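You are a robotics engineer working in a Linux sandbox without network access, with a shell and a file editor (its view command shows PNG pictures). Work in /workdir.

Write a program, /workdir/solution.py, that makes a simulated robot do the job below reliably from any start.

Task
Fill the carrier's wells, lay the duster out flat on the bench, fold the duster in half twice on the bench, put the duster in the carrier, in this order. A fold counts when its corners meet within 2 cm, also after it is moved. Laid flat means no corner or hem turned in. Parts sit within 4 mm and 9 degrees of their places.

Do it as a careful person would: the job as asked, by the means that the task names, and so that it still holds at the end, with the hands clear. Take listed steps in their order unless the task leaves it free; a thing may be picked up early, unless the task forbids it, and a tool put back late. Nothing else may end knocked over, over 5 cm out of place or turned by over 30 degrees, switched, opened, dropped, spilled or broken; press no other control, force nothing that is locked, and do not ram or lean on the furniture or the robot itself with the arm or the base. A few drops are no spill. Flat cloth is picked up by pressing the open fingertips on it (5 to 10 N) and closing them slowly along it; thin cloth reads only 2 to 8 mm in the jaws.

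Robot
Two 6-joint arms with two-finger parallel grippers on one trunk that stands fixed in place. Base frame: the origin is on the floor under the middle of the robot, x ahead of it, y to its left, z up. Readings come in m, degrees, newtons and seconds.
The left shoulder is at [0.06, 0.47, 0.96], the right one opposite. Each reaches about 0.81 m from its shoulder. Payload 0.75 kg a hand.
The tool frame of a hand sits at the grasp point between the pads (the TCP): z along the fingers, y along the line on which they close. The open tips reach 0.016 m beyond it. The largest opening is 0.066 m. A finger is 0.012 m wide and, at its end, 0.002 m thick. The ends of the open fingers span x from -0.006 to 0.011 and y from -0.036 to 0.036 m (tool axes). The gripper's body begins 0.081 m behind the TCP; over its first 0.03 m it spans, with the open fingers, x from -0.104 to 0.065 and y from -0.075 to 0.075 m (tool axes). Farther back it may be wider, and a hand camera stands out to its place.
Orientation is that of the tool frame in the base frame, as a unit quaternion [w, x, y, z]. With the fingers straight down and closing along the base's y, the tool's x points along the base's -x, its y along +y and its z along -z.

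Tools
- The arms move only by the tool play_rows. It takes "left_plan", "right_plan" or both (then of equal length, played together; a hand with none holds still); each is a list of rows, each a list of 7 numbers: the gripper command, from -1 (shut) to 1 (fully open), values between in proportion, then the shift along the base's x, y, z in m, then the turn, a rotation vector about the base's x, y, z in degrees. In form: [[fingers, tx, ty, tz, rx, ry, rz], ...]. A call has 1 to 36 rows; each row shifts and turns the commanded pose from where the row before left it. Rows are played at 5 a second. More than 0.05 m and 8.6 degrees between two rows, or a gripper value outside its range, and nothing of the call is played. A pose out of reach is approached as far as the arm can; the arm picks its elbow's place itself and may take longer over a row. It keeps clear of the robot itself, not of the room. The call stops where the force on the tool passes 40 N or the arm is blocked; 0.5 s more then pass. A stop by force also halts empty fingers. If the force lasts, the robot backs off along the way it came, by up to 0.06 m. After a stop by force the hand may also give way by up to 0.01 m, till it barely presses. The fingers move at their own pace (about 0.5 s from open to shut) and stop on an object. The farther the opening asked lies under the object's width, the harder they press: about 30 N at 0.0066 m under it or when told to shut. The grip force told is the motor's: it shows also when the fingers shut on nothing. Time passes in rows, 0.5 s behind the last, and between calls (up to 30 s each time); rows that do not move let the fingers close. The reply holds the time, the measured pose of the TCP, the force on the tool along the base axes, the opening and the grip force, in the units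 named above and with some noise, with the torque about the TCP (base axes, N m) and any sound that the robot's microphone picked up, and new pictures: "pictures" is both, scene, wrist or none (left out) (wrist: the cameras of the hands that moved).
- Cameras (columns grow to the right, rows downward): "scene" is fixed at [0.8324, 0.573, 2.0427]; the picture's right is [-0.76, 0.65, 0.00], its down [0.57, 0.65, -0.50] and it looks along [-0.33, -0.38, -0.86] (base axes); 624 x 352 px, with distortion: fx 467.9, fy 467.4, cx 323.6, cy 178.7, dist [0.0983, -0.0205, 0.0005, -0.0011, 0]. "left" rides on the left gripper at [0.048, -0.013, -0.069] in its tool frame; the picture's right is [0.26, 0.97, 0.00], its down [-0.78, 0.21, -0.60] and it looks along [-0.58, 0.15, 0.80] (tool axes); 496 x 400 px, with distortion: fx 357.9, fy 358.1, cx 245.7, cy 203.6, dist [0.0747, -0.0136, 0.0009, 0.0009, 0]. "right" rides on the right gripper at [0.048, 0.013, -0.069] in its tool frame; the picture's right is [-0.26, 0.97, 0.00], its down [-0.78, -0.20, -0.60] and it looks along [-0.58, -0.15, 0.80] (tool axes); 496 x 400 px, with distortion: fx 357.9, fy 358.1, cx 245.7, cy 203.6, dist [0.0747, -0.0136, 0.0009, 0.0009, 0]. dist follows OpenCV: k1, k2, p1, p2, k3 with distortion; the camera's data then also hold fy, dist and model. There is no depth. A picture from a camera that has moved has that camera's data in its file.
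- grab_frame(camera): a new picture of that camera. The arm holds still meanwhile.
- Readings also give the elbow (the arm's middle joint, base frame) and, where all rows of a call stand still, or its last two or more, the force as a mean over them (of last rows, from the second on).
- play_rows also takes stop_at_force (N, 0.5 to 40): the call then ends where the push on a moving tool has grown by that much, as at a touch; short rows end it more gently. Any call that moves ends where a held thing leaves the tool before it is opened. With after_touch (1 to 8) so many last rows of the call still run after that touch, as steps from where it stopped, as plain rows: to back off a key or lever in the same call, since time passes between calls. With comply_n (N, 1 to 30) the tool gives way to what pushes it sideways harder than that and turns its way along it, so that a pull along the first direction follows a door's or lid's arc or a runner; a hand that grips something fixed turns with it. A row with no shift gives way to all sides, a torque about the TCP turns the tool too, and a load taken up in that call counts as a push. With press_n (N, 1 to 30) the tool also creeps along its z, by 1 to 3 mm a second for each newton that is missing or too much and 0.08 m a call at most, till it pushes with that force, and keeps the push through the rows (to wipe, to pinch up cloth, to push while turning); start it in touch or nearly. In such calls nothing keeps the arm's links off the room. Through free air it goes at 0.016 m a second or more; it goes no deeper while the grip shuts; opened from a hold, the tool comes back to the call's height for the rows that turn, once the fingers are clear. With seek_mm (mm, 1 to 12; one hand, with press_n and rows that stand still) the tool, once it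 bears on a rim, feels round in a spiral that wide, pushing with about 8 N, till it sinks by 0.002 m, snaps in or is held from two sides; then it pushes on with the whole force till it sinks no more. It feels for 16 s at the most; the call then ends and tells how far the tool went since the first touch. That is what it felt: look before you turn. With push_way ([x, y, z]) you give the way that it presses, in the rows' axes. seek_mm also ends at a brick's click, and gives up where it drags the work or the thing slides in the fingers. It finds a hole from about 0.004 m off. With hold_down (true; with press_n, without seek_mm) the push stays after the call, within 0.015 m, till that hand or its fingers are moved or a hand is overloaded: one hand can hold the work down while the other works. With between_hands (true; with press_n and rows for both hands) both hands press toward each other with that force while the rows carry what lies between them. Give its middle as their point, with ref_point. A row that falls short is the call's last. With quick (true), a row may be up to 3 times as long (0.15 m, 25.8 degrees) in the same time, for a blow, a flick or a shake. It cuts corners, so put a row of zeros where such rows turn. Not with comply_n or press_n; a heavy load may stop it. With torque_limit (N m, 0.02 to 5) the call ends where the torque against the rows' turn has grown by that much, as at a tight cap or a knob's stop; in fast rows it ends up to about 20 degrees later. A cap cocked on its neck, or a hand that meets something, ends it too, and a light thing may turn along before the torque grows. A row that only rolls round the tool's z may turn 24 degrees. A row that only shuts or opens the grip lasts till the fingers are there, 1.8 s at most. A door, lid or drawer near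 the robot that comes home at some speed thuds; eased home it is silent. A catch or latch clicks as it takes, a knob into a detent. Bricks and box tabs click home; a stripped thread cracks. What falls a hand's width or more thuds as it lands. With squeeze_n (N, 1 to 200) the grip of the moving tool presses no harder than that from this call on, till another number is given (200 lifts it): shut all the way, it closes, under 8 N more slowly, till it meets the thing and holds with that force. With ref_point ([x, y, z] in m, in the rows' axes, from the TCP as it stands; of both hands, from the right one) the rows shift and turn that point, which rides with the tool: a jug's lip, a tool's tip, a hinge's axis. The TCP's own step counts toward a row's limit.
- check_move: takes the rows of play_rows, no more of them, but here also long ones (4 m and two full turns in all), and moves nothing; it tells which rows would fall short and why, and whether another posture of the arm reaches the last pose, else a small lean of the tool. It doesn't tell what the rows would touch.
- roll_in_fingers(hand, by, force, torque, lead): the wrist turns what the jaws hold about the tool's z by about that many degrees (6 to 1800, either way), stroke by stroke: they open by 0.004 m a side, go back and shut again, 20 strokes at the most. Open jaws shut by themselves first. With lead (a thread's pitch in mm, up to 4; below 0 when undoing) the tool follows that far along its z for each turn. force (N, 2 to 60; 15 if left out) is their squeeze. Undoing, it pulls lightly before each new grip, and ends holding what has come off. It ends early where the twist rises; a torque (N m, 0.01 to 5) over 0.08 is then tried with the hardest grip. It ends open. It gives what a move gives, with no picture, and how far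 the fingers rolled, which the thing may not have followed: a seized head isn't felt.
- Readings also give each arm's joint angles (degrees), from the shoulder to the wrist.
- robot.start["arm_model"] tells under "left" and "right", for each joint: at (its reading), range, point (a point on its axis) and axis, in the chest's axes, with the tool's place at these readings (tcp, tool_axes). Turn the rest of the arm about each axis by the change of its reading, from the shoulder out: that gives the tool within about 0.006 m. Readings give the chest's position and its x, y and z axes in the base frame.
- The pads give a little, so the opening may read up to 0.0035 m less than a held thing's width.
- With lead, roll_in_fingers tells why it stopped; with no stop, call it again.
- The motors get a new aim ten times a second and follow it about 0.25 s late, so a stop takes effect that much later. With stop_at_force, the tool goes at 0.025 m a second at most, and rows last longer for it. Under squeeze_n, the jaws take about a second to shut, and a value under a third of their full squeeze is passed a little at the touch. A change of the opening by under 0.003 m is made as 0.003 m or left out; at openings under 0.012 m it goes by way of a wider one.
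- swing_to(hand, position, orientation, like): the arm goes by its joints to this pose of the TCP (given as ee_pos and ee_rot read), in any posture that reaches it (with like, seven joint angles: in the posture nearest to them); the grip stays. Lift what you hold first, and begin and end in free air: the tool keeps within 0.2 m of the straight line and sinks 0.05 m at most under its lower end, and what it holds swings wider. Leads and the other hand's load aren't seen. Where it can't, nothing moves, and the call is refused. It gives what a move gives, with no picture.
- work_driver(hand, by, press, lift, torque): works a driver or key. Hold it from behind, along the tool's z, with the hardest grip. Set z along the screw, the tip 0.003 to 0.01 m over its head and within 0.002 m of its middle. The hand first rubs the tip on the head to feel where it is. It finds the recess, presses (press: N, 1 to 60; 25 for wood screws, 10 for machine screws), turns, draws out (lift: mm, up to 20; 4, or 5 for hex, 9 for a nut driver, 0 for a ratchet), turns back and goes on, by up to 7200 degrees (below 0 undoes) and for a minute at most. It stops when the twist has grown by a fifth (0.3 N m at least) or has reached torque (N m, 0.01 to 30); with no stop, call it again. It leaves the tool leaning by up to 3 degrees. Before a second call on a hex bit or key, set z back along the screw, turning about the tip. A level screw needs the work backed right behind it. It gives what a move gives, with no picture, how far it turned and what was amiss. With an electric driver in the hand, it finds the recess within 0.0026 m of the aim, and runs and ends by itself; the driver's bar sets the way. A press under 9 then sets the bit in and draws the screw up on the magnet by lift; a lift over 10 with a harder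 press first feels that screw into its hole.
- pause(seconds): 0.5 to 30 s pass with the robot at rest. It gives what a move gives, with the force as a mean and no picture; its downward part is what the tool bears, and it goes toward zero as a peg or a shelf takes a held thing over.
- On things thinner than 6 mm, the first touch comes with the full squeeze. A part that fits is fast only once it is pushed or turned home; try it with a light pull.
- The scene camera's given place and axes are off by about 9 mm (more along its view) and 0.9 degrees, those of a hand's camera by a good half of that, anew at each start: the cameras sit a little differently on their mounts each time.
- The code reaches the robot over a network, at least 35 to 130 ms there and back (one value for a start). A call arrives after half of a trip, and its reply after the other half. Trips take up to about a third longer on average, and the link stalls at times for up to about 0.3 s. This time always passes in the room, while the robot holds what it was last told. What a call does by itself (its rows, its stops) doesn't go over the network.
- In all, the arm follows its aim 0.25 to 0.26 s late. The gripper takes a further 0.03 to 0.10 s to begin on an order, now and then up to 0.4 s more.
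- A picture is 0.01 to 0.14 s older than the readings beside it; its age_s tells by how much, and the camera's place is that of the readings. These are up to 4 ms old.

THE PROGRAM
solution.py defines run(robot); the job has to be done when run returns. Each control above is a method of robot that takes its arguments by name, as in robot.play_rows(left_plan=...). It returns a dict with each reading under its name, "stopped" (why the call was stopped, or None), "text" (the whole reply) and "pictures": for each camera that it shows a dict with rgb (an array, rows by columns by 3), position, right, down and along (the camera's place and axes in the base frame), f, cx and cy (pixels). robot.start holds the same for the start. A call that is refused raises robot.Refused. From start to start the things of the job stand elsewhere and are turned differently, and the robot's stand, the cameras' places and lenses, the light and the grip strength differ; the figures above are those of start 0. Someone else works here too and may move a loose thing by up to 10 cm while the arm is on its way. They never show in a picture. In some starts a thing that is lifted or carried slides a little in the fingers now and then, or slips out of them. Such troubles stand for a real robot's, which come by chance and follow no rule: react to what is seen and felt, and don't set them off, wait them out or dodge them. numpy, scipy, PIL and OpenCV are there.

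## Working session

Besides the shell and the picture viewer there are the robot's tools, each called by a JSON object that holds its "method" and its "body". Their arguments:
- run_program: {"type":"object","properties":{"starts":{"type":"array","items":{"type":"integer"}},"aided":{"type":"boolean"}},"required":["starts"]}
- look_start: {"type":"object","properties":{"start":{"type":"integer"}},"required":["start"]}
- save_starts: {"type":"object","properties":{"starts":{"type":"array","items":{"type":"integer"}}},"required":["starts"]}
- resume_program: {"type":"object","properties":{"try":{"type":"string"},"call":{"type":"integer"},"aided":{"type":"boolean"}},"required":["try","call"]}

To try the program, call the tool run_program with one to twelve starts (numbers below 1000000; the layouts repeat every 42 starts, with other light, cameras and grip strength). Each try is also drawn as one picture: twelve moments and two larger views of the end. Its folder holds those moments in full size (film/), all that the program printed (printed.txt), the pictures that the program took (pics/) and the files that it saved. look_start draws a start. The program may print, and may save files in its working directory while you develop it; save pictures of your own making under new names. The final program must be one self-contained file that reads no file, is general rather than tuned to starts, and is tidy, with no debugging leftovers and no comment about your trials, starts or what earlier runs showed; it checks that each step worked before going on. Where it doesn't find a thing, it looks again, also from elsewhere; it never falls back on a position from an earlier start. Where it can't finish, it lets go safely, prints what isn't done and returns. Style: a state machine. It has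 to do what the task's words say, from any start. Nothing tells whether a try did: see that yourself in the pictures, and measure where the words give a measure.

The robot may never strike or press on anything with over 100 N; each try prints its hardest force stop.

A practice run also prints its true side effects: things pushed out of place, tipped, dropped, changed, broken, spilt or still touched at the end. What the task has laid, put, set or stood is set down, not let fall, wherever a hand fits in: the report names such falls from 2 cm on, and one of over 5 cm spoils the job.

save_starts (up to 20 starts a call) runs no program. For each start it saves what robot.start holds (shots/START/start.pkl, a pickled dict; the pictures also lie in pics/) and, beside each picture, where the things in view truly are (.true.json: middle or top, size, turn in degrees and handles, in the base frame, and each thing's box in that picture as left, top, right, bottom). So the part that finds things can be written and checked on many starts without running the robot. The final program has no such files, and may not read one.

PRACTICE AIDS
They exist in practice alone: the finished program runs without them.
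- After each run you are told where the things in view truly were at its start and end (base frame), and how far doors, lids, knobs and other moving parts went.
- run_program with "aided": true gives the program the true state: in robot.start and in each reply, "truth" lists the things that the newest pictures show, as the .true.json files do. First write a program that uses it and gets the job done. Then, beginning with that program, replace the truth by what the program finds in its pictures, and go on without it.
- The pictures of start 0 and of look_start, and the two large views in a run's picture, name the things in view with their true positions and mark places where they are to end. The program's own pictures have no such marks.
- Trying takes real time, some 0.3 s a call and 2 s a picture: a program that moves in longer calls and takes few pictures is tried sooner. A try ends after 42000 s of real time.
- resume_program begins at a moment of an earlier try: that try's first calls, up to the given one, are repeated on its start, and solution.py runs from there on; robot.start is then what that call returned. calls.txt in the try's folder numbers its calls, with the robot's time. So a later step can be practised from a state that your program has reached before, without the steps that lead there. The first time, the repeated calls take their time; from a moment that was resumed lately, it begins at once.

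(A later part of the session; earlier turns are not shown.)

{"method": "run_program", "body": {"starts": [183,184,185,186,187,188,189,190,191,192,193,194]}}

```text
start 183: the program ran to its end; ended at 623 s after 363 calls; force stops 0; side effects: none; picture: runs/241_start183/film.png
truly, at the start (base frame, m): screen spray middle [0.532, -0.354, 0.796], turned -93.0 degrees; contact cleaner middle [0.539, -0.224, 0.791], turned -93.0 degrees; dusting brush middle [0.545, -0.099, 0.784], turned -93.0 degrees; heat paste middle [0.528, -0.419, 0.767], turned -93.0 degrees; solder dispenser middle [0.535, -0.289, 0.775], turned -93.0 degrees; fuse pack middle [0.542, -0.159, 0.77], turned -93.0 degrees; duster middle [0.481, 0.186, 0.761], its own corners [[0.456, 0.195, 0.741], [0.396, 0.131, 0.761], [0.604, 0.148, 0.741], [0.527, 0.288, 0.742]], 24% lying open; bench top [0.535, -0.192, 0.74], turned -95.0 degrees; carrier top [0.347, -0.189, 0.744], turned -95.0 degrees; house-call carrier middle [0.341, -0.254, 0.757], turned -95.0 degrees; long steel tray middle [0.537, -0.259, 0.746], turned -93.0 degrees
truly, at the end (base frame, m): screen spray middle [0.406, -0.34, 0.796], turned -46.0 degrees; contact cleaner middle [0.4, -0.403, 0.791], turned -107.0 degrees; dusting brush middle [0.338, -0.336, 0.784], turned -104.0 degrees; heat paste middle [0.332, -0.397, 0.767], turned -89.0 degrees; solder dispenser middle [0.267, -0.328, 0.775], turned -77.0 degrees; fuse pack middle [0.261, -0.392, 0.77], turned -95.0 degrees; duster middle [0.342, -0.198, 0.748], its own corners [[0.271, -0.112, 0.747], [0.272, -0.108, 0.748], [0.271, -0.109, 0.75], [0.271, -0.111, 0.745]], 27% lying open; bench top [0.535, -0.192, 0.74], turned -95.0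 degrees; carrier top [0.347, -0.19, 0.744], turned -95.0 degrees; folded blue t-shirt middle [0.378, -0.664, 0.769], turned -94.0 degrees; blue plug middle [0.341, 0.615, 0.746], turned -95.0 degrees; white plug middle [0.343, 0.67, 0.746], turned -95.0 degrees; blue lead middle [0.471, 0.601, 0.743]; white lead middle [0.476, 0.656, 0.743]; yellow plug middle [0.356, 0.724, 0.746], turned -95.0 degrees; house-call carrier middle [0.341, -0.255, 0.757], turned -95.0 degrees
Done.

start 184: the program ran to its end; ended at 929 s after 517 calls; force stops 0; side effects: none; picture: runs/241_start184/film.png
truly, at the start (base frame, m): screen spray middle [0.546, -0.342, 0.796], turned -95.0 degrees; contact cleaner middle [0.557, -0.213, 0.791], turned -95.0 degrees; dusting brush middle [0.569, -0.088, 0.784], turned -95.0 degrees; heat paste middle [0.54, -0.407, 0.767], turned -95.0 degrees; solder dispenser middle [0.552, -0.277, 0.775], turned -95.0 degrees; fuse pack middle [0.563, -0.148, 0.77], turned -95.0 degrees; duster middle [0.495, 0.191, 0.761], its own corners [[0.469, 0.2, 0.741], [0.41, 0.135, 0.761], [0.618, 0.155, 0.741], [0.539, 0.294, 0.742]], 24% lying open; carrier top [0.366, -0.186, 0.744], turned -94.0 degrees; house-call carrier middle [0.361, -0.251, 0.757], turned -94.0 degrees; long steel tray middle [0.554, -0.247, 0.746], turned -95.0 degrees
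truly, at the end (base frame, m): screen spray middle [0.43, -0.337, 0.796], turned -70.0 degrees; contact cleaner middle [0.422, -0.4, 0.791], turned -119.0 degrees; dusting brush middle [0.362, -0.331, 0.784], turned -140.0 degrees; heat paste middle [0.356, -0.393, 0.767], turned -89.0 degrees; solder dispenser middle [0.29, -0.324, 0.775], turned -78.0 degrees; fuse pack middle [0.286, -0.388, 0.77], turned -94.0 degrees; duster middle [0.371, -0.186, 0.748], its own corners [[0.304, -0.098, 0.747], [0.303, -0.099, 0.757], [0.304, -0.098, 0.757], [0.302, -0.098, 0.745]], 26% lying open; bench top [0.554, -0.186, 0.74], turned -94.0 degrees; carrier top [0.37, -0.186, 0.744], turned -95.0 degrees; folded blue t-shirt middle [0.405, -0.66, 0.769], turned -93.0 degrees; folded blue t-shirt middle [0.41, -0.668, 0.749], turned -96.0 degrees; house-call carrier middle [0.364, -0.25, 0.757], turned -95.0 degrees; long steel tray middle [0.554, -0.247, 0.746], turned -95.0 degrees
Done.

start 185: the program ran to its end; ended at 659 s after 382 calls; force stops 0; side effects: none; picture: runs/241_start185/film.png
truly, at the start (base frame, m): screen spray middle [0.643, -0.43, 0.796], turned -82.0 degrees; contact cleaner middle [0.624, -0.301, 0.791], turned -82.0 degrees; dusting brush middle [0.606, -0.178, 0.784], turned -82.0 degrees; heat paste middle [0.653, -0.494, 0.767], turned -82.0 degrees; solder dispenser middle [0.634, -0.366, 0.775], turned -82.0 degrees; fuse pack middle [0.614, -0.237, 0.77], turned -82.0 degrees; duster middle [0.491, 0.123, 0.761], its own corners [[0.465, 0.127, 0.741], [0.417, 0.054, 0.761], [0.618, 0.107, 0.741], [0.518, 0.231, 0.742]], 24% lying open; bench top [0.61, -0.24, 0.74], turned -85.0 degrees; carrier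 top [0.425, -0.27, 0.744], turned -85.0 degrees; folded blue t-shirt middle [0.539, -0.732, 0.769], turned -84.0 degrees; folded blue t-shirt middle [0.545, -0.738, 0.749], turned -87.0 degrees
truly, at the end (base frame, m): screen spray middle [0.51, -0.408, 0.796], turned -115.0 degrees; contact cleaner middle [0.515, -0.471, 0.791], turned -98.0 degrees; dusting brush middle [0.442, -0.413, 0.784], turned -135.0 degrees; heat paste middle [0.447, -0.476, 0.767], turned -176.0 degrees; solder dispenser middle [0.371, -0.42, 0.775], turned -78.0 degrees; fuse pack middle [0.376, -0.482, 0.77], turned -85.0 degrees; duster middle [0.424, -0.269, 0.748], its own corners [[0.341, -0.196, 0.747], [0.337, -0.195, 0.748], [0.337, -0.197, 0.75], [0.34, -0.196, 0.745]], 26% lying open; bench top [0.61, -0.24, 0.74], turned -85.0 degrees; carrier top [0.425, -0.27, 0.744], turned -85.0 degrees; house-call carrier middle [0.431, -0.335, 0.757], turned -85.0 degrees; folded blue t-shirt middle [0.539, -0.732, 0.769], turned -84.0 degrees; folded blue t-shirt middle [0.545, -0.738, 0.749], turned -87.0 degrees; long steel tray middle [0.629, -0.336, 0.746], turned -82.0 degrees
Done.

start 186: the program ran to its end; ended at 718 s after 442 calls; force stops 0; side effects: none; picture: runs/241_start186/film.png
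truly, at the start (base frame, m): screen spray middle [0.591, -0.338, 0.796], turned -86.0 degrees; contact cleaner middle [0.581, -0.208, 0.791], turned -86.0 degrees; dusting brush middle [0.572, -0.084, 0.784], turned -86.0 degrees; heat paste middle [0.596, -0.403, 0.767], turned -86.0 degrees; solder dispenser middle [0.586, -0.273, 0.775], turned -86.0 degrees; fuse pack middle [0.576, -0.143, 0.77], turned -86.0 degrees; duster middle [0.475, 0.188, 0.761], its own corners [[0.449, 0.195, 0.741], [0.396, 0.125, 0.761], [0.601, 0.163, 0.741], [0.51, 0.295, 0.742]], 24% lying open; carrier top [0.38, -0.199, 0.744], turned -89.0 degrees; folded blue t-shirt middle [0.459, -0.667, 0.769], turned -88.0 degrees; folded blue t-shirt middle [0.465, -0.675, 0.749], turned -91.0 degrees
truly, at the end (base frame, m): screen spray middle [0.454, -0.342, 0.796], turned -35.0 degrees; contact cleaner middle [0.454, -0.406, 0.791], turned -105.0 degrees; dusting brush middle [0.385, -0.344, 0.784], turned -74.0 degrees; heat paste middle [0.386, -0.405, 0.767], turned -87.0 degrees; solder dispenser middle [0.315, -0.345, 0.775], turned -75.0 degrees; fuse pack middle [0.315, -0.408, 0.77], turned -90.0 degrees; duster middle [0.377, -0.199, 0.748], its own corners [[0.302, -0.119, 0.747], [0.295, -0.116, 0.748], [0.294, -0.12, 0.75], [0.301, -0.118, 0.745]], 27% lying open; bench top [0.567, -0.182, 0.74], turned -89.0 degrees; carrier top [0.38, -0.199, 0.744], turned -89.0 degrees; blue plug middle [0.291, 0.601, 0.746], turned -89.0 degrees; blue lead middle [0.422, 0.6, 0.743]; folded blue t-shirt middle [0.459, -0.667, 0.769], turned -88.0 degrees; white plug middle [0.288, 0.656, 0.746], turned -89.0 degrees; white lead middle [0.422, 0.655, 0.743]; folded blue t-shirt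 middle [0.465, -0.675, 0.749], turned -91.0 degrees; yellow plug middle [0.296, 0.711, 0.746], turned -89.0 degrees
Done.

start 187: the program ran to its end; ended at 1105 s after 634 calls; force stops 0; side effects: none; picture: runs/241_start187/film.png
truly, at the start (base frame, m): screen spray middle [0.563, -0.401, 0.796], turned -94.0 degrees; contact cleaner middle [0.572, -0.271, 0.791], turned -94.0 degrees; dusting brush middle [0.581, -0.146, 0.784], turned -94.0 degrees; heat paste middle [0.559, -0.466, 0.767], turned -94.0 degrees; solder dispenser middle [0.568, -0.336, 0.775], turned -94.0 degrees; fuse pack middle [0.576, -0.206, 0.77], turned -94.0 degrees; duster middle [0.521, 0.157, 0.761], its own corners [[0.496, 0.167, 0.741], [0.436, 0.103, 0.761], [0.644, 0.119, 0.741], [0.568, 0.259, 0.742]], 24% lying open; bench top [0.574, -0.22, 0.74], turned -96.0 degrees; carrier top [0.386, -0.217, 0.744], turned -96.0 degrees; house-call carrier middle [0.38, -0.282, 0.757], turned -96.0 degrees; long steel tray middle [0.57, -0.306, 0.746], turned -94.0 degrees
truly, at the end (base frame, m): screen spray middle [0.443, -0.366, 0.796], turned -51.0 degrees; contact cleaner middle [0.435, -0.429, 0.791], turned -107.0 degrees; dusting brush middle [0.374, -0.359, 0.784], turned -121.0 degrees; heat paste middle [0.367, -0.422, 0.767], turned -90.0 degrees; solder dispenser middle [0.304, -0.352, 0.775], turned -89.0 degrees; fuse pack middle [0.297, -0.416, 0.77], turned -95.0 degrees; duster middle [0.38, -0.213, 0.748], its own corners [[0.31, -0.126, 0.747], [0.308, -0.124, 0.751], [0.308, -0.127, 0.752], [0.311, -0.125, 0.745]], 26% lying open; bench top [0.574, -0.22, 0.74], turned -96.0 degrees; carrier top [0.385, -0.215, 0.744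], turned -96.0 degrees; blue plug middle [0.382, 0.587, 0.746], turned -96.0 degrees; folded blue t-shirt middle [0.415, -0.692, 0.769], turned -94.0 degrees; white plug middle [0.384, 0.642, 0.746], turned -96.0 degrees; yellow plug middle [0.398, 0.696, 0.746], turned -96.0 degrees; house-call carrier middle [0.378, -0.28, 0.757], turned -96.0 degrees; blue lead middle [0.512, 0.573, 0.743]; white lead middle [0.518, 0.627, 0.743]
Done.

start 188: the program ran to its end; ended at 748 s after 438 calls; force stops 0; side effects: none; picture: runs/241_start188/film.png
truly, at the start (base frame, m): screen spray middle [0.602, -0.273, 0.796], turned -84.0 degrees; contact cleaner middle [0.589, -0.144, 0.791], turned -84.0 degrees; dusting brush middle [0.576, -0.019, 0.784], turned -84.0 degrees; heat paste middle [0.608, -0.338, 0.767], turned -84.0 degrees; solder dispenser middle [0.595, -0.208, 0.775], turned -84.0 degrees; fuse pack middle [0.582, -0.079, 0.77], turned -84.0 degrees; duster middle [0.459, 0.246, 0.761], its own corners [[0.432, 0.25, 0.741], [0.386, 0.176, 0.761], [0.587, 0.233, 0.741], [0.484, 0.355, 0.742]], 24% lying open; bench top [0.585, -0.114, 0.74], turned -84.0 degrees; carrier top [0.4, -0.148, 0.744], turned -84.0 degrees; folded blue t-shirt middle [0.523, -0.607, 0.769], turned -83.0 degrees; folded blue t-shirt middle [0.53, -0.614, 0.749], turned -85.0 degrees
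truly, at the end (base frame, m): screen spray middle [0.487, -0.284, 0.796], turned -28.0 degrees; contact cleaner middle [0.494, -0.347, 0.791], turned -98.0 degrees; dusting brush middle [0.418, -0.292, 0.784], turned -68.0 degrees; heat paste middle [0.424, -0.355, 0.767], turned -78.0 degrees; fuse pack middle [0.356, -0.363, 0.77], turned -84.0 degrees; duster middle [0.397, -0.152, 0.748], its own corners [[0.312, -0.081, 0.747], [0.311, -0.078, 0.749], [0.311, -0.079, 0.751], [0.312, -0.08, 0.745]], 26% lying open; folded blue t-shirt middle [0.523, -0.607, 0.769], turned -83.0 degrees; folded blue t-shirt middle [0.53, -0.614, 0.749], turned -85.0 degrees; house-call carrier middle [0.407, -0.213, 0.757], turned -84.0 degrees
Done.

start 189: the program ran to its end; ended at 3417 s after 1936 calls; force stops 0; side effects: hc cloth on the floor; picture: runs/241_start189/film.png
truly, at the start (base frame, m): screen spray middle [0.56, -0.301, 0.796], turned -95.0 degrees; contact cleaner middle [0.571, -0.172, 0.791], turned -95.0 degrees; dusting brush middle [0.582, -0.047, 0.784], turned -95.0 degrees; heat paste middle [0.554, -0.366, 0.767], turned -95.0 degrees; solder dispenser middle [0.565, -0.237, 0.775], turned -95.0 degrees; fuse pack middle [0.576, -0.107, 0.77], turned -95.0 degrees; duster middle [0.501, 0.265, 0.761], its own corners [[0.476, 0.273, 0.741], [0.418, 0.207, 0.761], [0.625, 0.231, 0.741], [0.544, 0.368, 0.742]], 24% lying open; carrier top [0.38, -0.115, 0.744], turned -93.0 degrees; folded blue t-shirt middle [0.426, -0.588, 0.769], turned -92.0 degrees; folded blue t-shirt middle [0.432, -0.595, 0.749], turned -95.0 degrees
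truly, at the end (base frame, m): screen spray middle [0.435, -0.257, 0.796], turned -63.0 degrees; contact cleaner middle [0.428, -0.319, 0.791], turned -113.0 degrees; dusting brush middle [0.367, -0.249, 0.784], turned -61.0 degrees; heat paste middle [0.359, -0.312, 0.767], turned -91.0 degrees; solder dispenser middle [0.297, -0.241, 0.775], turned -72.0 degrees; fuse pack middle [0.291, -0.304, 0.77], turned 84.0 degrees; bench top [0.568, -0.111, 0.74], turned -93.0 degrees; carrier top [0.381, -0.105, 0.744], turned -97.0 degrees; folded blue t-shirt middle [0.426, -0.588, 0.769], turned -92.0 degrees; blue plug middle [0.347, 0.689, 0.746], turned -93.0 degrees; white plug middle [0.347, 0.744, 0.746], turned -93.0 degrees; blue lead middle [0.477, 0.68, 0.743]; white lead middle [0.481, 0.734, 0.743]; yellow plug middle [0.359, 0.798, 0.746], turned -93.0 degrees; yellow lead middle [0.484, 0.79, 0.743]; house-call carrier middle [0.373, -0.169, 0.757], turned -97.0 degrees
place_part: a place is out of reach
take_part: the hand did not get to the fuse pack
take_part: the hand did not get to the fuse pack
take_part: the hand did not get to the fuse pack
fold_first: the duster's lower half does not lie straight
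fold_first: the duster's lower half does not lie straight
fold_first: the duster's lower half does not lie straight
open_duster: a place is out of reach
recover: a place is out of reach
inspect_duster: the duster is not found
inspect_duster: the duster is not found
Not done: the duster is not laid flat and folded twice; the duster is not in the carrier.

start 190: the program ran to its end; ended at 1242 s after 744 calls; force stops 0; side effects: none; picture: runs/241_start190/film.png
truly, at the start (base frame, m): screen spray middle [0.604, -0.417, 0.796], turned -87.0 degrees; contact cleaner middle [0.598, -0.287, 0.791], turned -87.0 degrees; dusting brush middle [0.592, -0.163, 0.784], turned -87.0 degrees; heat paste middle [0.607, -0.482, 0.767], turned -87.0 degrees; solder dispenser middle [0.601, -0.352, 0.775], turned -87.0 degrees; fuse pack middle [0.595, -0.223, 0.77], turned -87.0 degrees; duster middle [0.496, 0.122, 0.761], its own corners [[0.47, 0.128, 0.741], [0.417, 0.058, 0.761], [0.622, 0.098, 0.741], [0.53, 0.229, 0.742]], 24% lying open; carrier top [0.404, -0.266, 0.744], turned -89.0 degrees; folded blue t-shirt middle [0.488, -0.733, 0.769], turned -88.0 degrees; folded blue t-shirt middle [0.494, -0.741, 0.749], turned -90.0 degrees
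truly, at the end (base frame, m): screen spray middle [0.479, -0.408, 0.796], turned -46.0 degrees; contact cleaner middle [0.482, -0.471, 0.791], turned -103.0 degrees; dusting brush middle [0.412, -0.41, 0.784], turned -126.0 degrees; heat paste middle [0.413, -0.472, 0.767], turned 145.0 degrees; solder dispenser middle [0.341, -0.411, 0.775], turned -86.0 degrees; fuse pack middle [0.343, -0.474, 0.77], turned -89.0 degrees; duster middle [0.405, -0.267, 0.748], its own corners [[0.328, -0.185, 0.747], [0.328, -0.185, 0.745], [0.333, -0.182, 0.755], [0.331, -0.182, 0.747]], 26% lying open; bench top [0.591, -0.247, 0.74], turned -89.0 degrees; carrier top [0.404, -0.265, 0.744], turned -89.0 degrees; house-call carrier middle [0.406, -0.33, 0.757], turned -89.0 degrees; folded blue t-shirt middle [0.488, -0.733, 0.769], turned -88.0 degrees; folded blue t-shirt middle [0.494, -0.741, 0.749], turned -90.0 degrees; long steel tray middle [0.6, -0.322, 0.746], turned -87.0 degrees
fold_first: the duster's lower half does not lie straight
Done.

start 191: the program ran to its end; ended at 2211 s after 1242 calls; force stops 0; side effects: none; picture: runs/241_start191/film.png
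truly, at the start (base frame, m): screen spray middle [0.57, -0.324, 0.796], turned -95.0 degrees; contact cleaner middle [0.581, -0.194, 0.791], turned -95.0 degrees; dusting brush middle [0.591, -0.07, 0.784], turned -95.0 degrees; heat paste middle [0.565, -0.388, 0.767], turned -95.0 degrees; solder dispenser middle [0.576, -0.259, 0.775], turned -95.0 degrees; fuse pack middle [0.586, -0.129, 0.77], turned -95.0 degrees; duster middle [0.512, 0.229, 0.761], its own corners [[0.487, 0.238, 0.741], [0.429, 0.172, 0.761], [0.636, 0.196, 0.741], [0.555, 0.333, 0.742]], 24% lying open; bench top [0.579, -0.146, 0.74], turned -93.0 degrees; carrier top [0.391, -0.15, 0.744], turned -93.0 degrees; folded blue t-shirt middle [0.438, -0.623, 0.769], turned -92.0 degrees; folded blue t-shirt middle [0.443, -0.631, 0.749], turned -95.0 degrees
truly, at the end (base frame, m): screen spray middle [0.443, -0.317, 0.796], turned -58.0 degrees; contact cleaner middle [0.439, -0.381, 0.791], turned -108.0 degrees; dusting brush middle [0.374, -0.314, 0.784], turned -100.0 degrees; heat paste middle [0.371, -0.375, 0.767], turned -96.0 degrees; solder dispenser middle [0.305, -0.309, 0.775], turned -78.0 degrees; fuse pack middle [0.3, -0.372, 0.77], turned -94.0 degrees; duster middle [0.377, -0.169, 0.749], its own corners [[0.31, -0.082, 0.748], [0.307, -0.081, 0.745], [0.301, -0.085, 0.755], [0.307, -0.08, 0.751]], 27% lying open; bench top [0.579, -0.146, 0.74], turned -93.0 degrees; carrier top [0.381, -0.169, 0.744], turned -94.0 degrees; folded blue t-shirt middle [0.438, -0.623, 0.769], turned -92.0 degrees; folded blue t-shirt middle [0.443, -0.631, 0.749], turned -95.0 degrees; house-call carrier middle [0.376, -0.234, 0.757], turned -94.0 degrees
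fold_second: a layer of the duster stayed behind
Done.

start 192: the program ran to its end; ended at 1788 s after 1040 calls; force stops 0; side effects: none; picture: runs/241_start192/film.png
truly, at the start (base frame, m): screen spray middle [0.613, -0.348, 0.796], turned -87.0 degrees; contact cleaner middle [0.607, -0.218, 0.791], turned -87.0 degrees; dusting brush middle [0.601, -0.094, 0.784], turned -87.0 degrees; heat paste middle [0.616, -0.413, 0.767], turned -87.0 degrees; solder dispenser middle [0.61, -0.283, 0.775], turned -87.0 degrees; fuse pack middle [0.604, -0.153, 0.77], turned -87.0 degrees; duster middle [0.494, 0.202, 0.761], its own corners [[0.468, 0.208, 0.741], [0.416, 0.137, 0.761], [0.621, 0.181, 0.741], [0.526, 0.31, 0.742]], 24% lying open; bench top [0.596, -0.165, 0.74], turned -88.0 degrees; carrier top [0.409, -0.187, 0.744], turned -88.0 degrees; house-call carrier middle [0.412, -0.252, 0.757], turned -88.0 degrees; long steel tray middle [0.608, -0.253, 0.746], turned -87.0 degrees; folded blue t-shirt middle [0.501, -0.653, 0.769], turned -87.0 degrees; folded blue t-shirt middle [0.508, -0.66, 0.749], turned -89.0 degrees
truly, at the end (base frame, m): screen spray middle [0.489, -0.328, 0.796], turned -27.0 degrees; contact cleaner middle [0.491, -0.39, 0.791], turned -96.0 degrees; dusting brush middle [0.42, -0.331, 0.784], turned -144.0 degrees; heat paste middle [0.422, -0.394, 0.767], turned -176.0 degrees; solder dispenser middle [0.349, -0.334, 0.775], turned -85.0 degrees; fuse pack middle [0.352, -0.396, 0.77], turned -88.0 degrees; duster middle [0.404, -0.195, 0.748], its own corners [[0.324, -0.12, 0.755], [0.32, -0.117, 0.749], [0.325, -0.116, 0.746], [0.324, -0.119, 0.745]], 27% lying open; bench top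 [0.596, -0.165, 0.74], turned -88.0 degrees; carrier top [0.411, -0.186, 0.744], turned -88.0 degrees; folded blue t-shirt middle [0.501, -0.653, 0.769], turned -87.0 degrees; folded blue t-shirt middle [0.508, -0.66, 0.749], turned -89.0 degrees; house-call carrier middle [0.413, -0.251, 0.757], turned -88.0 degrees
open_duster: the duster's corner is no longer where it was seen
Done.

start 193: the program ran to its end; ended at 632 s after 376 calls; force stops 0; side effects: none; picture: runs/241_start193/film.png
truly, at the start (base frame, m): screen spray middle [0.594, -0.363, 0.796], turned -84.0 degrees; contact cleaner middle [0.581, -0.234, 0.791], turned -84.0 degrees; dusting brush middle [0.569, -0.109, 0.784], turned -84.0 degrees; heat paste middle [0.6, -0.428, 0.767], turned -84.0 degrees; fuse pack middle [0.575, -0.169, 0.77], turned -84.0 degrees; duster middle [0.458, 0.161, 0.761], its own corners [[0.432, 0.166, 0.741], [0.382, 0.094, 0.761], [0.585, 0.143, 0.741], [0.488, 0.269, 0.742]], 24% lying open; bench top [0.569, -0.204, 0.74], turned -87.0 degrees; carrier top [0.383, -0.23, 0.744], turned -87.0 degrees; folded blue t-shirt middle [0.486, -0.694, 0.769], turned -85.0 degrees; folded blue t-shirt middle [0.493, -0.701, 0.749], turned -88.0 degrees
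truly, at the end (base frame, m): screen spray middle [0.463, -0.371, 0.796], turned -41.0 degrees; contact cleaner middle [0.467, -0.432, 0.791], turned -101.0 degrees; dusting brush middle [0.393, -0.374, 0.784], turned -122.0 degrees; heat paste middle [0.398, -0.436, 0.767], turned 157.0 degrees; solder dispenser middle [0.324, -0.379, 0.775], turned -82.0 degrees; fuse pack middle [0.327, -0.441, 0.77], turned -87.0 degrees; duster middle [0.374, -0.227, 0.748], its own corners [[0.296, -0.15, 0.746], [0.29, -0.15, 0.748], [0.288, -0.153, 0.749], [0.291, -0.15, 0.745]], 25% lying open; bench top [0.569, -0.204, 0.74], turned -87.0 degrees; carrier top [0.382, -0.23, 0.744], turned -87.0 degrees; house-call carrier middle [0.386, -0.295, 0.757], turned -87.0 degrees; folded blue t-shirt middle [0.486, -0.694, 0.769], turned -85.0 degrees; folded blue t-shirt middle [0.493, -0.701, 0.749], turned -88.0 degrees
Done.

start 194: the program ran to its end; ended at 2834 s after 1647 calls; force stops 0; side effects: none; picture: runs/241_start194/film.png
truly, at the start (base frame, m): screen spray middle [0.624, -0.416, 0.796], turned -86.0 degrees; contact cleaner middle [0.614, -0.286, 0.791], turned -86.0 degrees; dusting brush middle [0.605, -0.162, 0.784], turned -86.0 degrees; heat paste middle [0.628, -0.481, 0.767], turned -86.0 degrees; solder dispenser middle [0.619, -0.351, 0.775], turned -86.0 degrees; fuse pack middle [0.61, -0.222, 0.77], turned -86.0 degrees; duster middle [0.504, 0.124, 0.761], its own corners [[0.478, 0.13, 0.741], [0.426, 0.058, 0.761], [0.63, 0.103, 0.741], [0.536, 0.231, 0.742]], 24% lying open; carrier top [0.42, -0.266, 0.744], turned -88.0 degrees; house-call carrier middle [0.423, -0.331, 0.757], turned -88.0 degrees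; long steel tray middle [0.617, -0.321, 0.746], turned -86.0 degrees
truly, at the end (base frame, m): screen spray middle [0.502, -0.403, 0.796], turned -103.0 degrees; contact cleaner middle [0.504, -0.468, 0.791], turned -103.0 degrees; dusting brush middle [0.434, -0.408, 0.784], turned -104.0 degrees; heat paste middle [0.437, -0.469, 0.767], turned -175.0 degrees; solder dispenser middle [0.363, -0.412, 0.775], turned -85.0 degrees; fuse pack middle [0.366, -0.475, 0.77], turned -86.0 degrees; duster middle [0.415, -0.261, 0.749], its own corners [[0.333, -0.187, 0.748], [0.332, -0.186, 0.745], [0.325, -0.191, 0.756], [0.327, -0.186, 0.748]], 27% lying open; bench top [0.607, -0.243, 0.74], turned -88.0 degrees; carrier top [0.422, -0.263, 0.744], turned -87.0 degrees; blue plug middle [0.308, 0.53, 0.746], turned -88.0 degrees; blue lead middle [0.439, 0.534, 0.743]; white lead middle [0.436, 0.589, 0.743]; house-call carrier middle [0.426, -0.328, 0.757], turned -87.0 degrees; yellow lead middle [0.434, 0.644, 0.743]; blue plug middle [0.569, 0.541, 0.746], turned -88.0 degrees; folded blue t-shirt middle [0.514, -0.732, 0.769], turned -86.0 degrees
open_duster: a hand that carries the duster was held up
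open_duster: the duster slipped out of the fingers
open_duster: a place on the duster is out of reach
open_duster: the duster's corner is no longer where it was seen
open_duster: the duster slipped out of the fingers
Done.
```

```bash
cd /workdir/dev; cmp ../solution.py old/built_c22a.py && echo "solution.py = tested file"; cat > t100.py <<'E'
import numpy as np
# true end positions from run 241 (mm): spray, cleaner, brush, paste, solder, fuse; carrier top, turn; fuse turn; duster middle; corners
N=(np.nan,np.nan)
D={183:([(406,-340),(400,-403),(338,-336),(332,-397),(267,-328),(261,-392)],(347,-190),-95,-95,(342,-198),[(271,-112,747),(272,-108,748),(271,-109,750),(271,-111,745)]),
184:([(430,-337),(422,-400),(362,-331),(356,-393),(290,-324),(286,-388)],(370,-186),-95,-94,(371,-186),[(304,-98,747),(303,-99,757),(304,-98,757),(302,-98,745)]),
185:([(510,-408),(515,-471),(442,-413),(447,-476),(371,-420),(376,-482)],(425,-270),-85,-85,(424,-269),[(341,-196,747),(337,-195,748),(337,-197,750),(340,-196,745)]),
186:([(454,-342),(454,-406),(385,-344),(386,-405),(315,-345),(315,-408)],(380,-199),-89,-90,(377,-199),[(302,-119,747),(295,-116,748),(294,-120,750),(301,-118,745)]),
187:([(443,-366),(435,-429),(374,-359),(367,-422),(304,-352),(297,-416)],(385,-215),-96,-95,(380,-213),[(310,-126,747),(308,-124,751),(308,-127,752),(311,-125,745)]),
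188:([(487,-284),(494,-347),(418,-292),(424,-355),N,(356,-363)],(400,-148),-84,-84,(397,-152),[(312,-81,747),(311,-78,749),(311,-79,751),(312,-80,745)]),
190:([(479,-408),(482,-471),(412,-410),(413,-472),(341,-411),(343,-474)],(404,-265),-89,-89,(405,-267),[(328,-185,747),(328,-185,745),(333,-182,755),(331,-182,747)]),
191:([(443,-317),(439,-381),(374,-314),(371,-375),(305,-309),(300,-372)],(381,-169),-94,-94,(377,-169),[(310,-82,748),(307,-81,745),(301,-85,755),(307,-80,751)]),
192:([(489,-328),(491,-390),(420,-331),(422,-394),(349,-334),(352,-396)],(411,-186),-88,-88,(404,-195),[(324,-120,755),(320,-117,749),(325,-116,746),(324,-119,745)]),
193:([(463,-371),(467,-432),(393,-374),(398,-436),(324,-379),(327,-441)],(382,-230),-87,-87,(374,-227),[(296,-150,746),(290,-150,748),(288,-153,749),(291,-150,745)]),
194:([(502,-403),(504,-468),(434,-408),(437,-469),(363,-412),(366,-475)],(422,-263),-87,-86,(415,-261),[(333,-187,748),(332,-186,745),(325,-191,756),(327,-186,748)])}
rel={}
for s,(P,c,t,ft,m,C) in D.items():
    a=np.radians(t+90); R=np.array([[np.cos(a),-np.sin(a)],[np.sin(a),np.cos(a)]]); rel[s]=(np.array(P)-c)@R
med=np.nanmedian(list(rel.values()),0); print(med.round())
for s,(P,c,t,ft,m,C) in D.items():
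    C=np.array(C); print(s,'corner gap %.0f'%np.linalg.norm(C[:,None]-C,axis=2).max(),'worst part %.1f'%np.nanmax(np.linalg.norm(rel[s]-med,axis=1)),'fuse turn',ft-t,'duster off middle',np.subtract(m,c))
E
python3 t100.py; grep -n "WELLS\b" -A3 ../solution.py | head -8 | cut -c1-200; ls ../runs/241_start189/film; python3 - <<'E'
import glob,cv2,numpy as np,os
ims=[]
for d in sorted(glob.glob('/workdir/runs/241_start*')):
    f=max(glob.glob(d+'/pics/*_right.png'),key=lambda f:int(os.path.basename(f).split('_')[0])); im=cv2.resize(cv2.imread(f)[::-1,::-1],(372,300)); cv2.putText(im,d[-3:],(4,20),0,0.7,(0,0,255),2); ims.append(im)
cv2.imwrite('/workdir/dev/v.png',np.vstack([np.hstack(ims[i:i+4]) for i in (0,4,8)]))
E
```

```text
solution.py = tested file
[[  73. -144.]
 [  72. -208.]
 [   4. -145.]
 [   4. -207.]
 [ -67. -145.]
 [ -67. -208.]]
183 corner gap 5 worst part 1.7 fuse turn 0 duster off middle [-5 -8]
184 corner gap 12 worst part 2.0 fuse turn 1 duster off middle [1 0]
185 corner gap 6 worst part 1.5 fuse turn 0 duster off middle [-1  1]
186 corner gap 9 worst part 2.2 fuse turn -1 duster off middle [-3  0]
187 corner gap 8 worst part 0.9 fuse turn 1 duster off middle [-5  2]
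188 corner gap 6 worst part 2.1 fuse turn 0 duster off middle [-3 -4]
190 corner gap 12 worst part 2.3 fuse turn 0 duster off middle [ 1 -2]
191 corner gap 12 worst part 1.0 fuse turn 0 duster off middle [-4  0]
192 corner gap 10 worst part 1.2 fuse turn 0 duster off middle [-7 -9]
193 corner gap 9 worst part 2.6 fuse turn 0 duster off middle [-8  3]
194 corner gap 14 worst part 1.7 fuse turn 1 duster off middle [-7  2]
271:WELLS = {           # in the carrier's frame: middle, half sizes of the painted ring, weights of its colour
272-    "screen spray": ((0.073, -0.079), (0.0211, 0), (0.2, 0.2, 0.2)),
273-    "contact cleaner": ((0.073, -0.1414), (0.0238, 0), (1, -0.5, -0.5)),
274-    "dusting brush": ((0.004, -0.079), (0.0172, 0), (1, 0, -1)),
--
289:    middle, (a, b), _ = WELLS[name]
290-    if b:
291-        long, short = np.linspace(-0.8, 0.8, 12), np.linspace(-0.7, 0.7, 8)
00_0s.png
01_78s.png
02_168s.png
03_336s.png
04_679s.png
05_895s.png
06_1360s.png
07_1859s.png
08_2411s.png
09_2815s.png
10_3287s.png
11_3417s.png
```

View /workdir/dev/v.png

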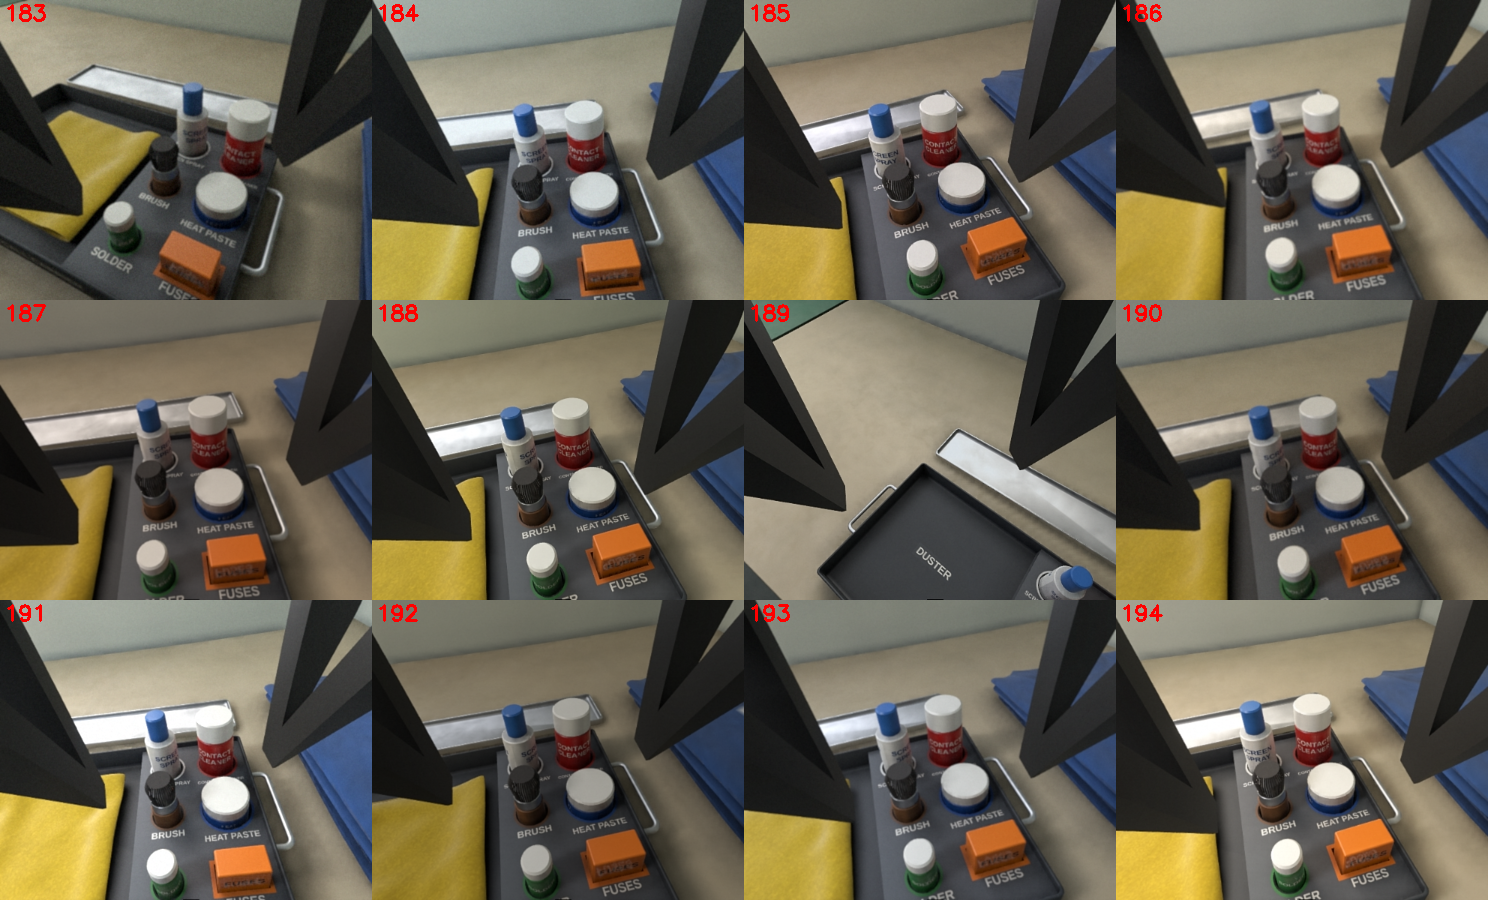

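View /workdir/runs/241_start189/film.png

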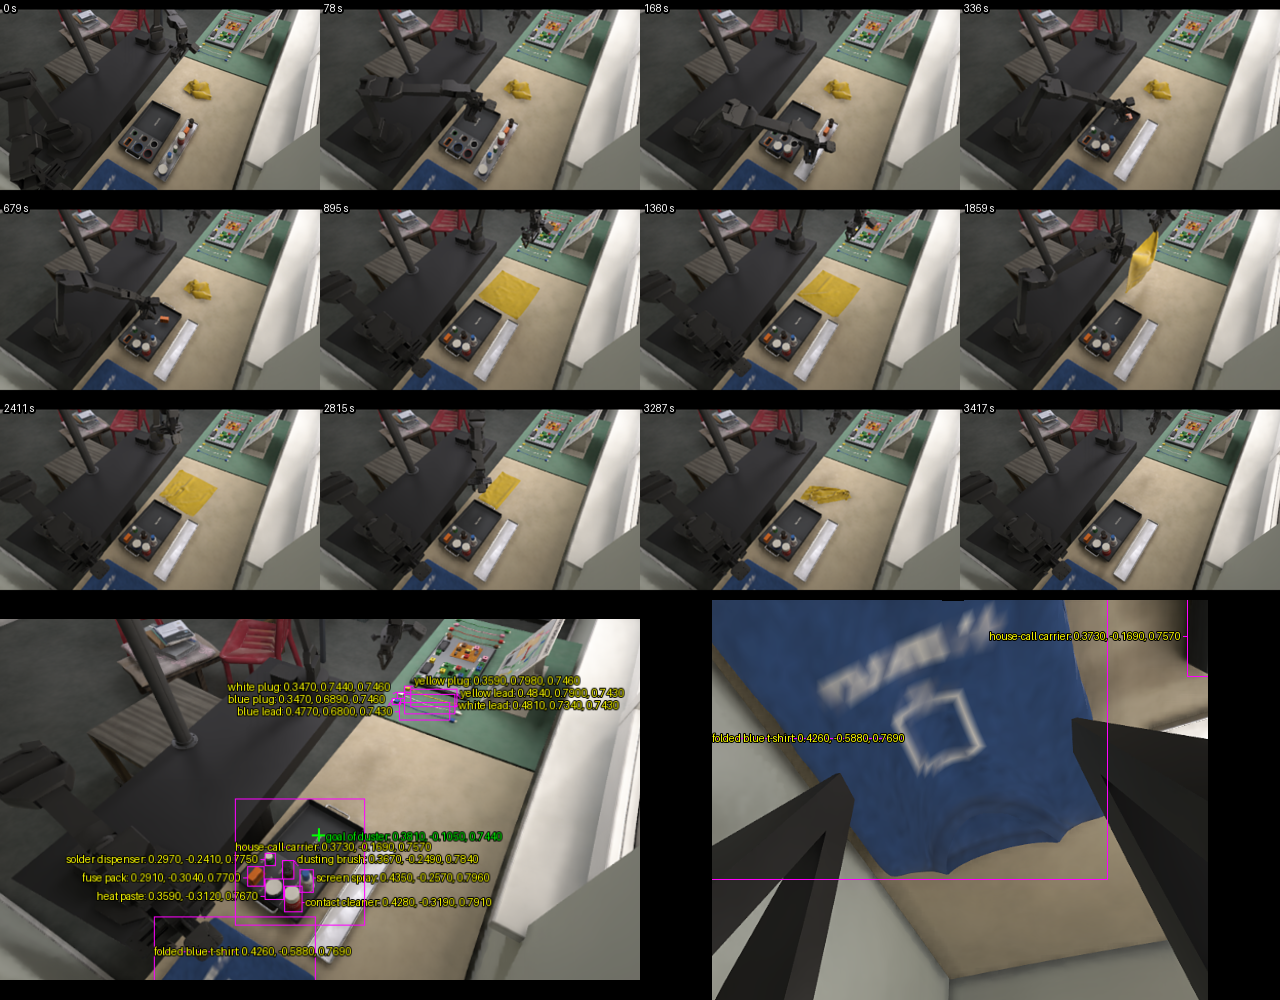

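```bash
cd /workdir/dev; python3 - <<'E'
import glob,cv2,numpy as np
ims=[]
for d in sorted(glob.glob('/workdir/runs/241_start*')):
    im=cv2.imread(sorted(glob.glob(d+'/film/*.png'))[-1]); h,w=im.shape[:2]; im=cv2.resize(im[int(.3*h):,int(.25*w):int(.78*w)],(400,300),interpolation=cv2.INTER_CUBIC); cv2.putText(im,d[-3:],(4,20),0,0.7,(0,0,255),2); ims.append(im)
cv2.imwrite('v.png',np.vstack([np.hstack(ims[i:i+4]) for i in (0,4,8)]))
E
cmp ../solution.py old/built_c22a.py && echo unchanged; grep -nE "^(import|from) |open\(|pickle|truth|np\.load|imread" ../solution.py
```

```text
unchanged
5:import collections
6:import itertools
8:import cv2
9:import numpy as np
10:from scipy import ndimage
11:from scipy.optimize import least_squares
12:from scipy.spatial.transform import Rotation
```

View /workdir/dev/v.png

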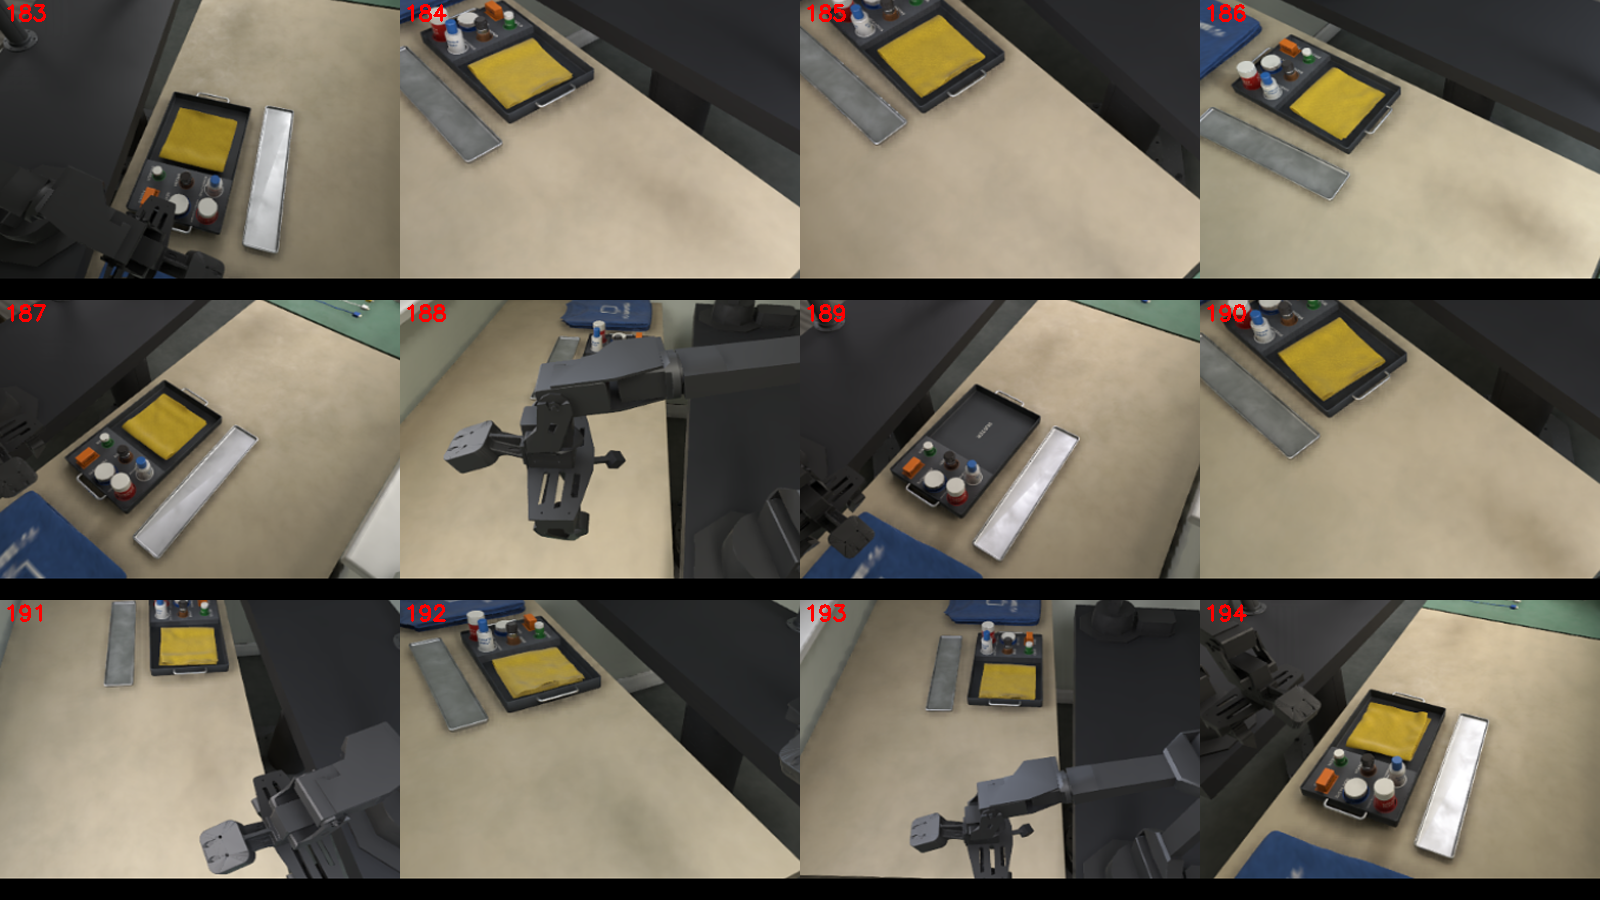

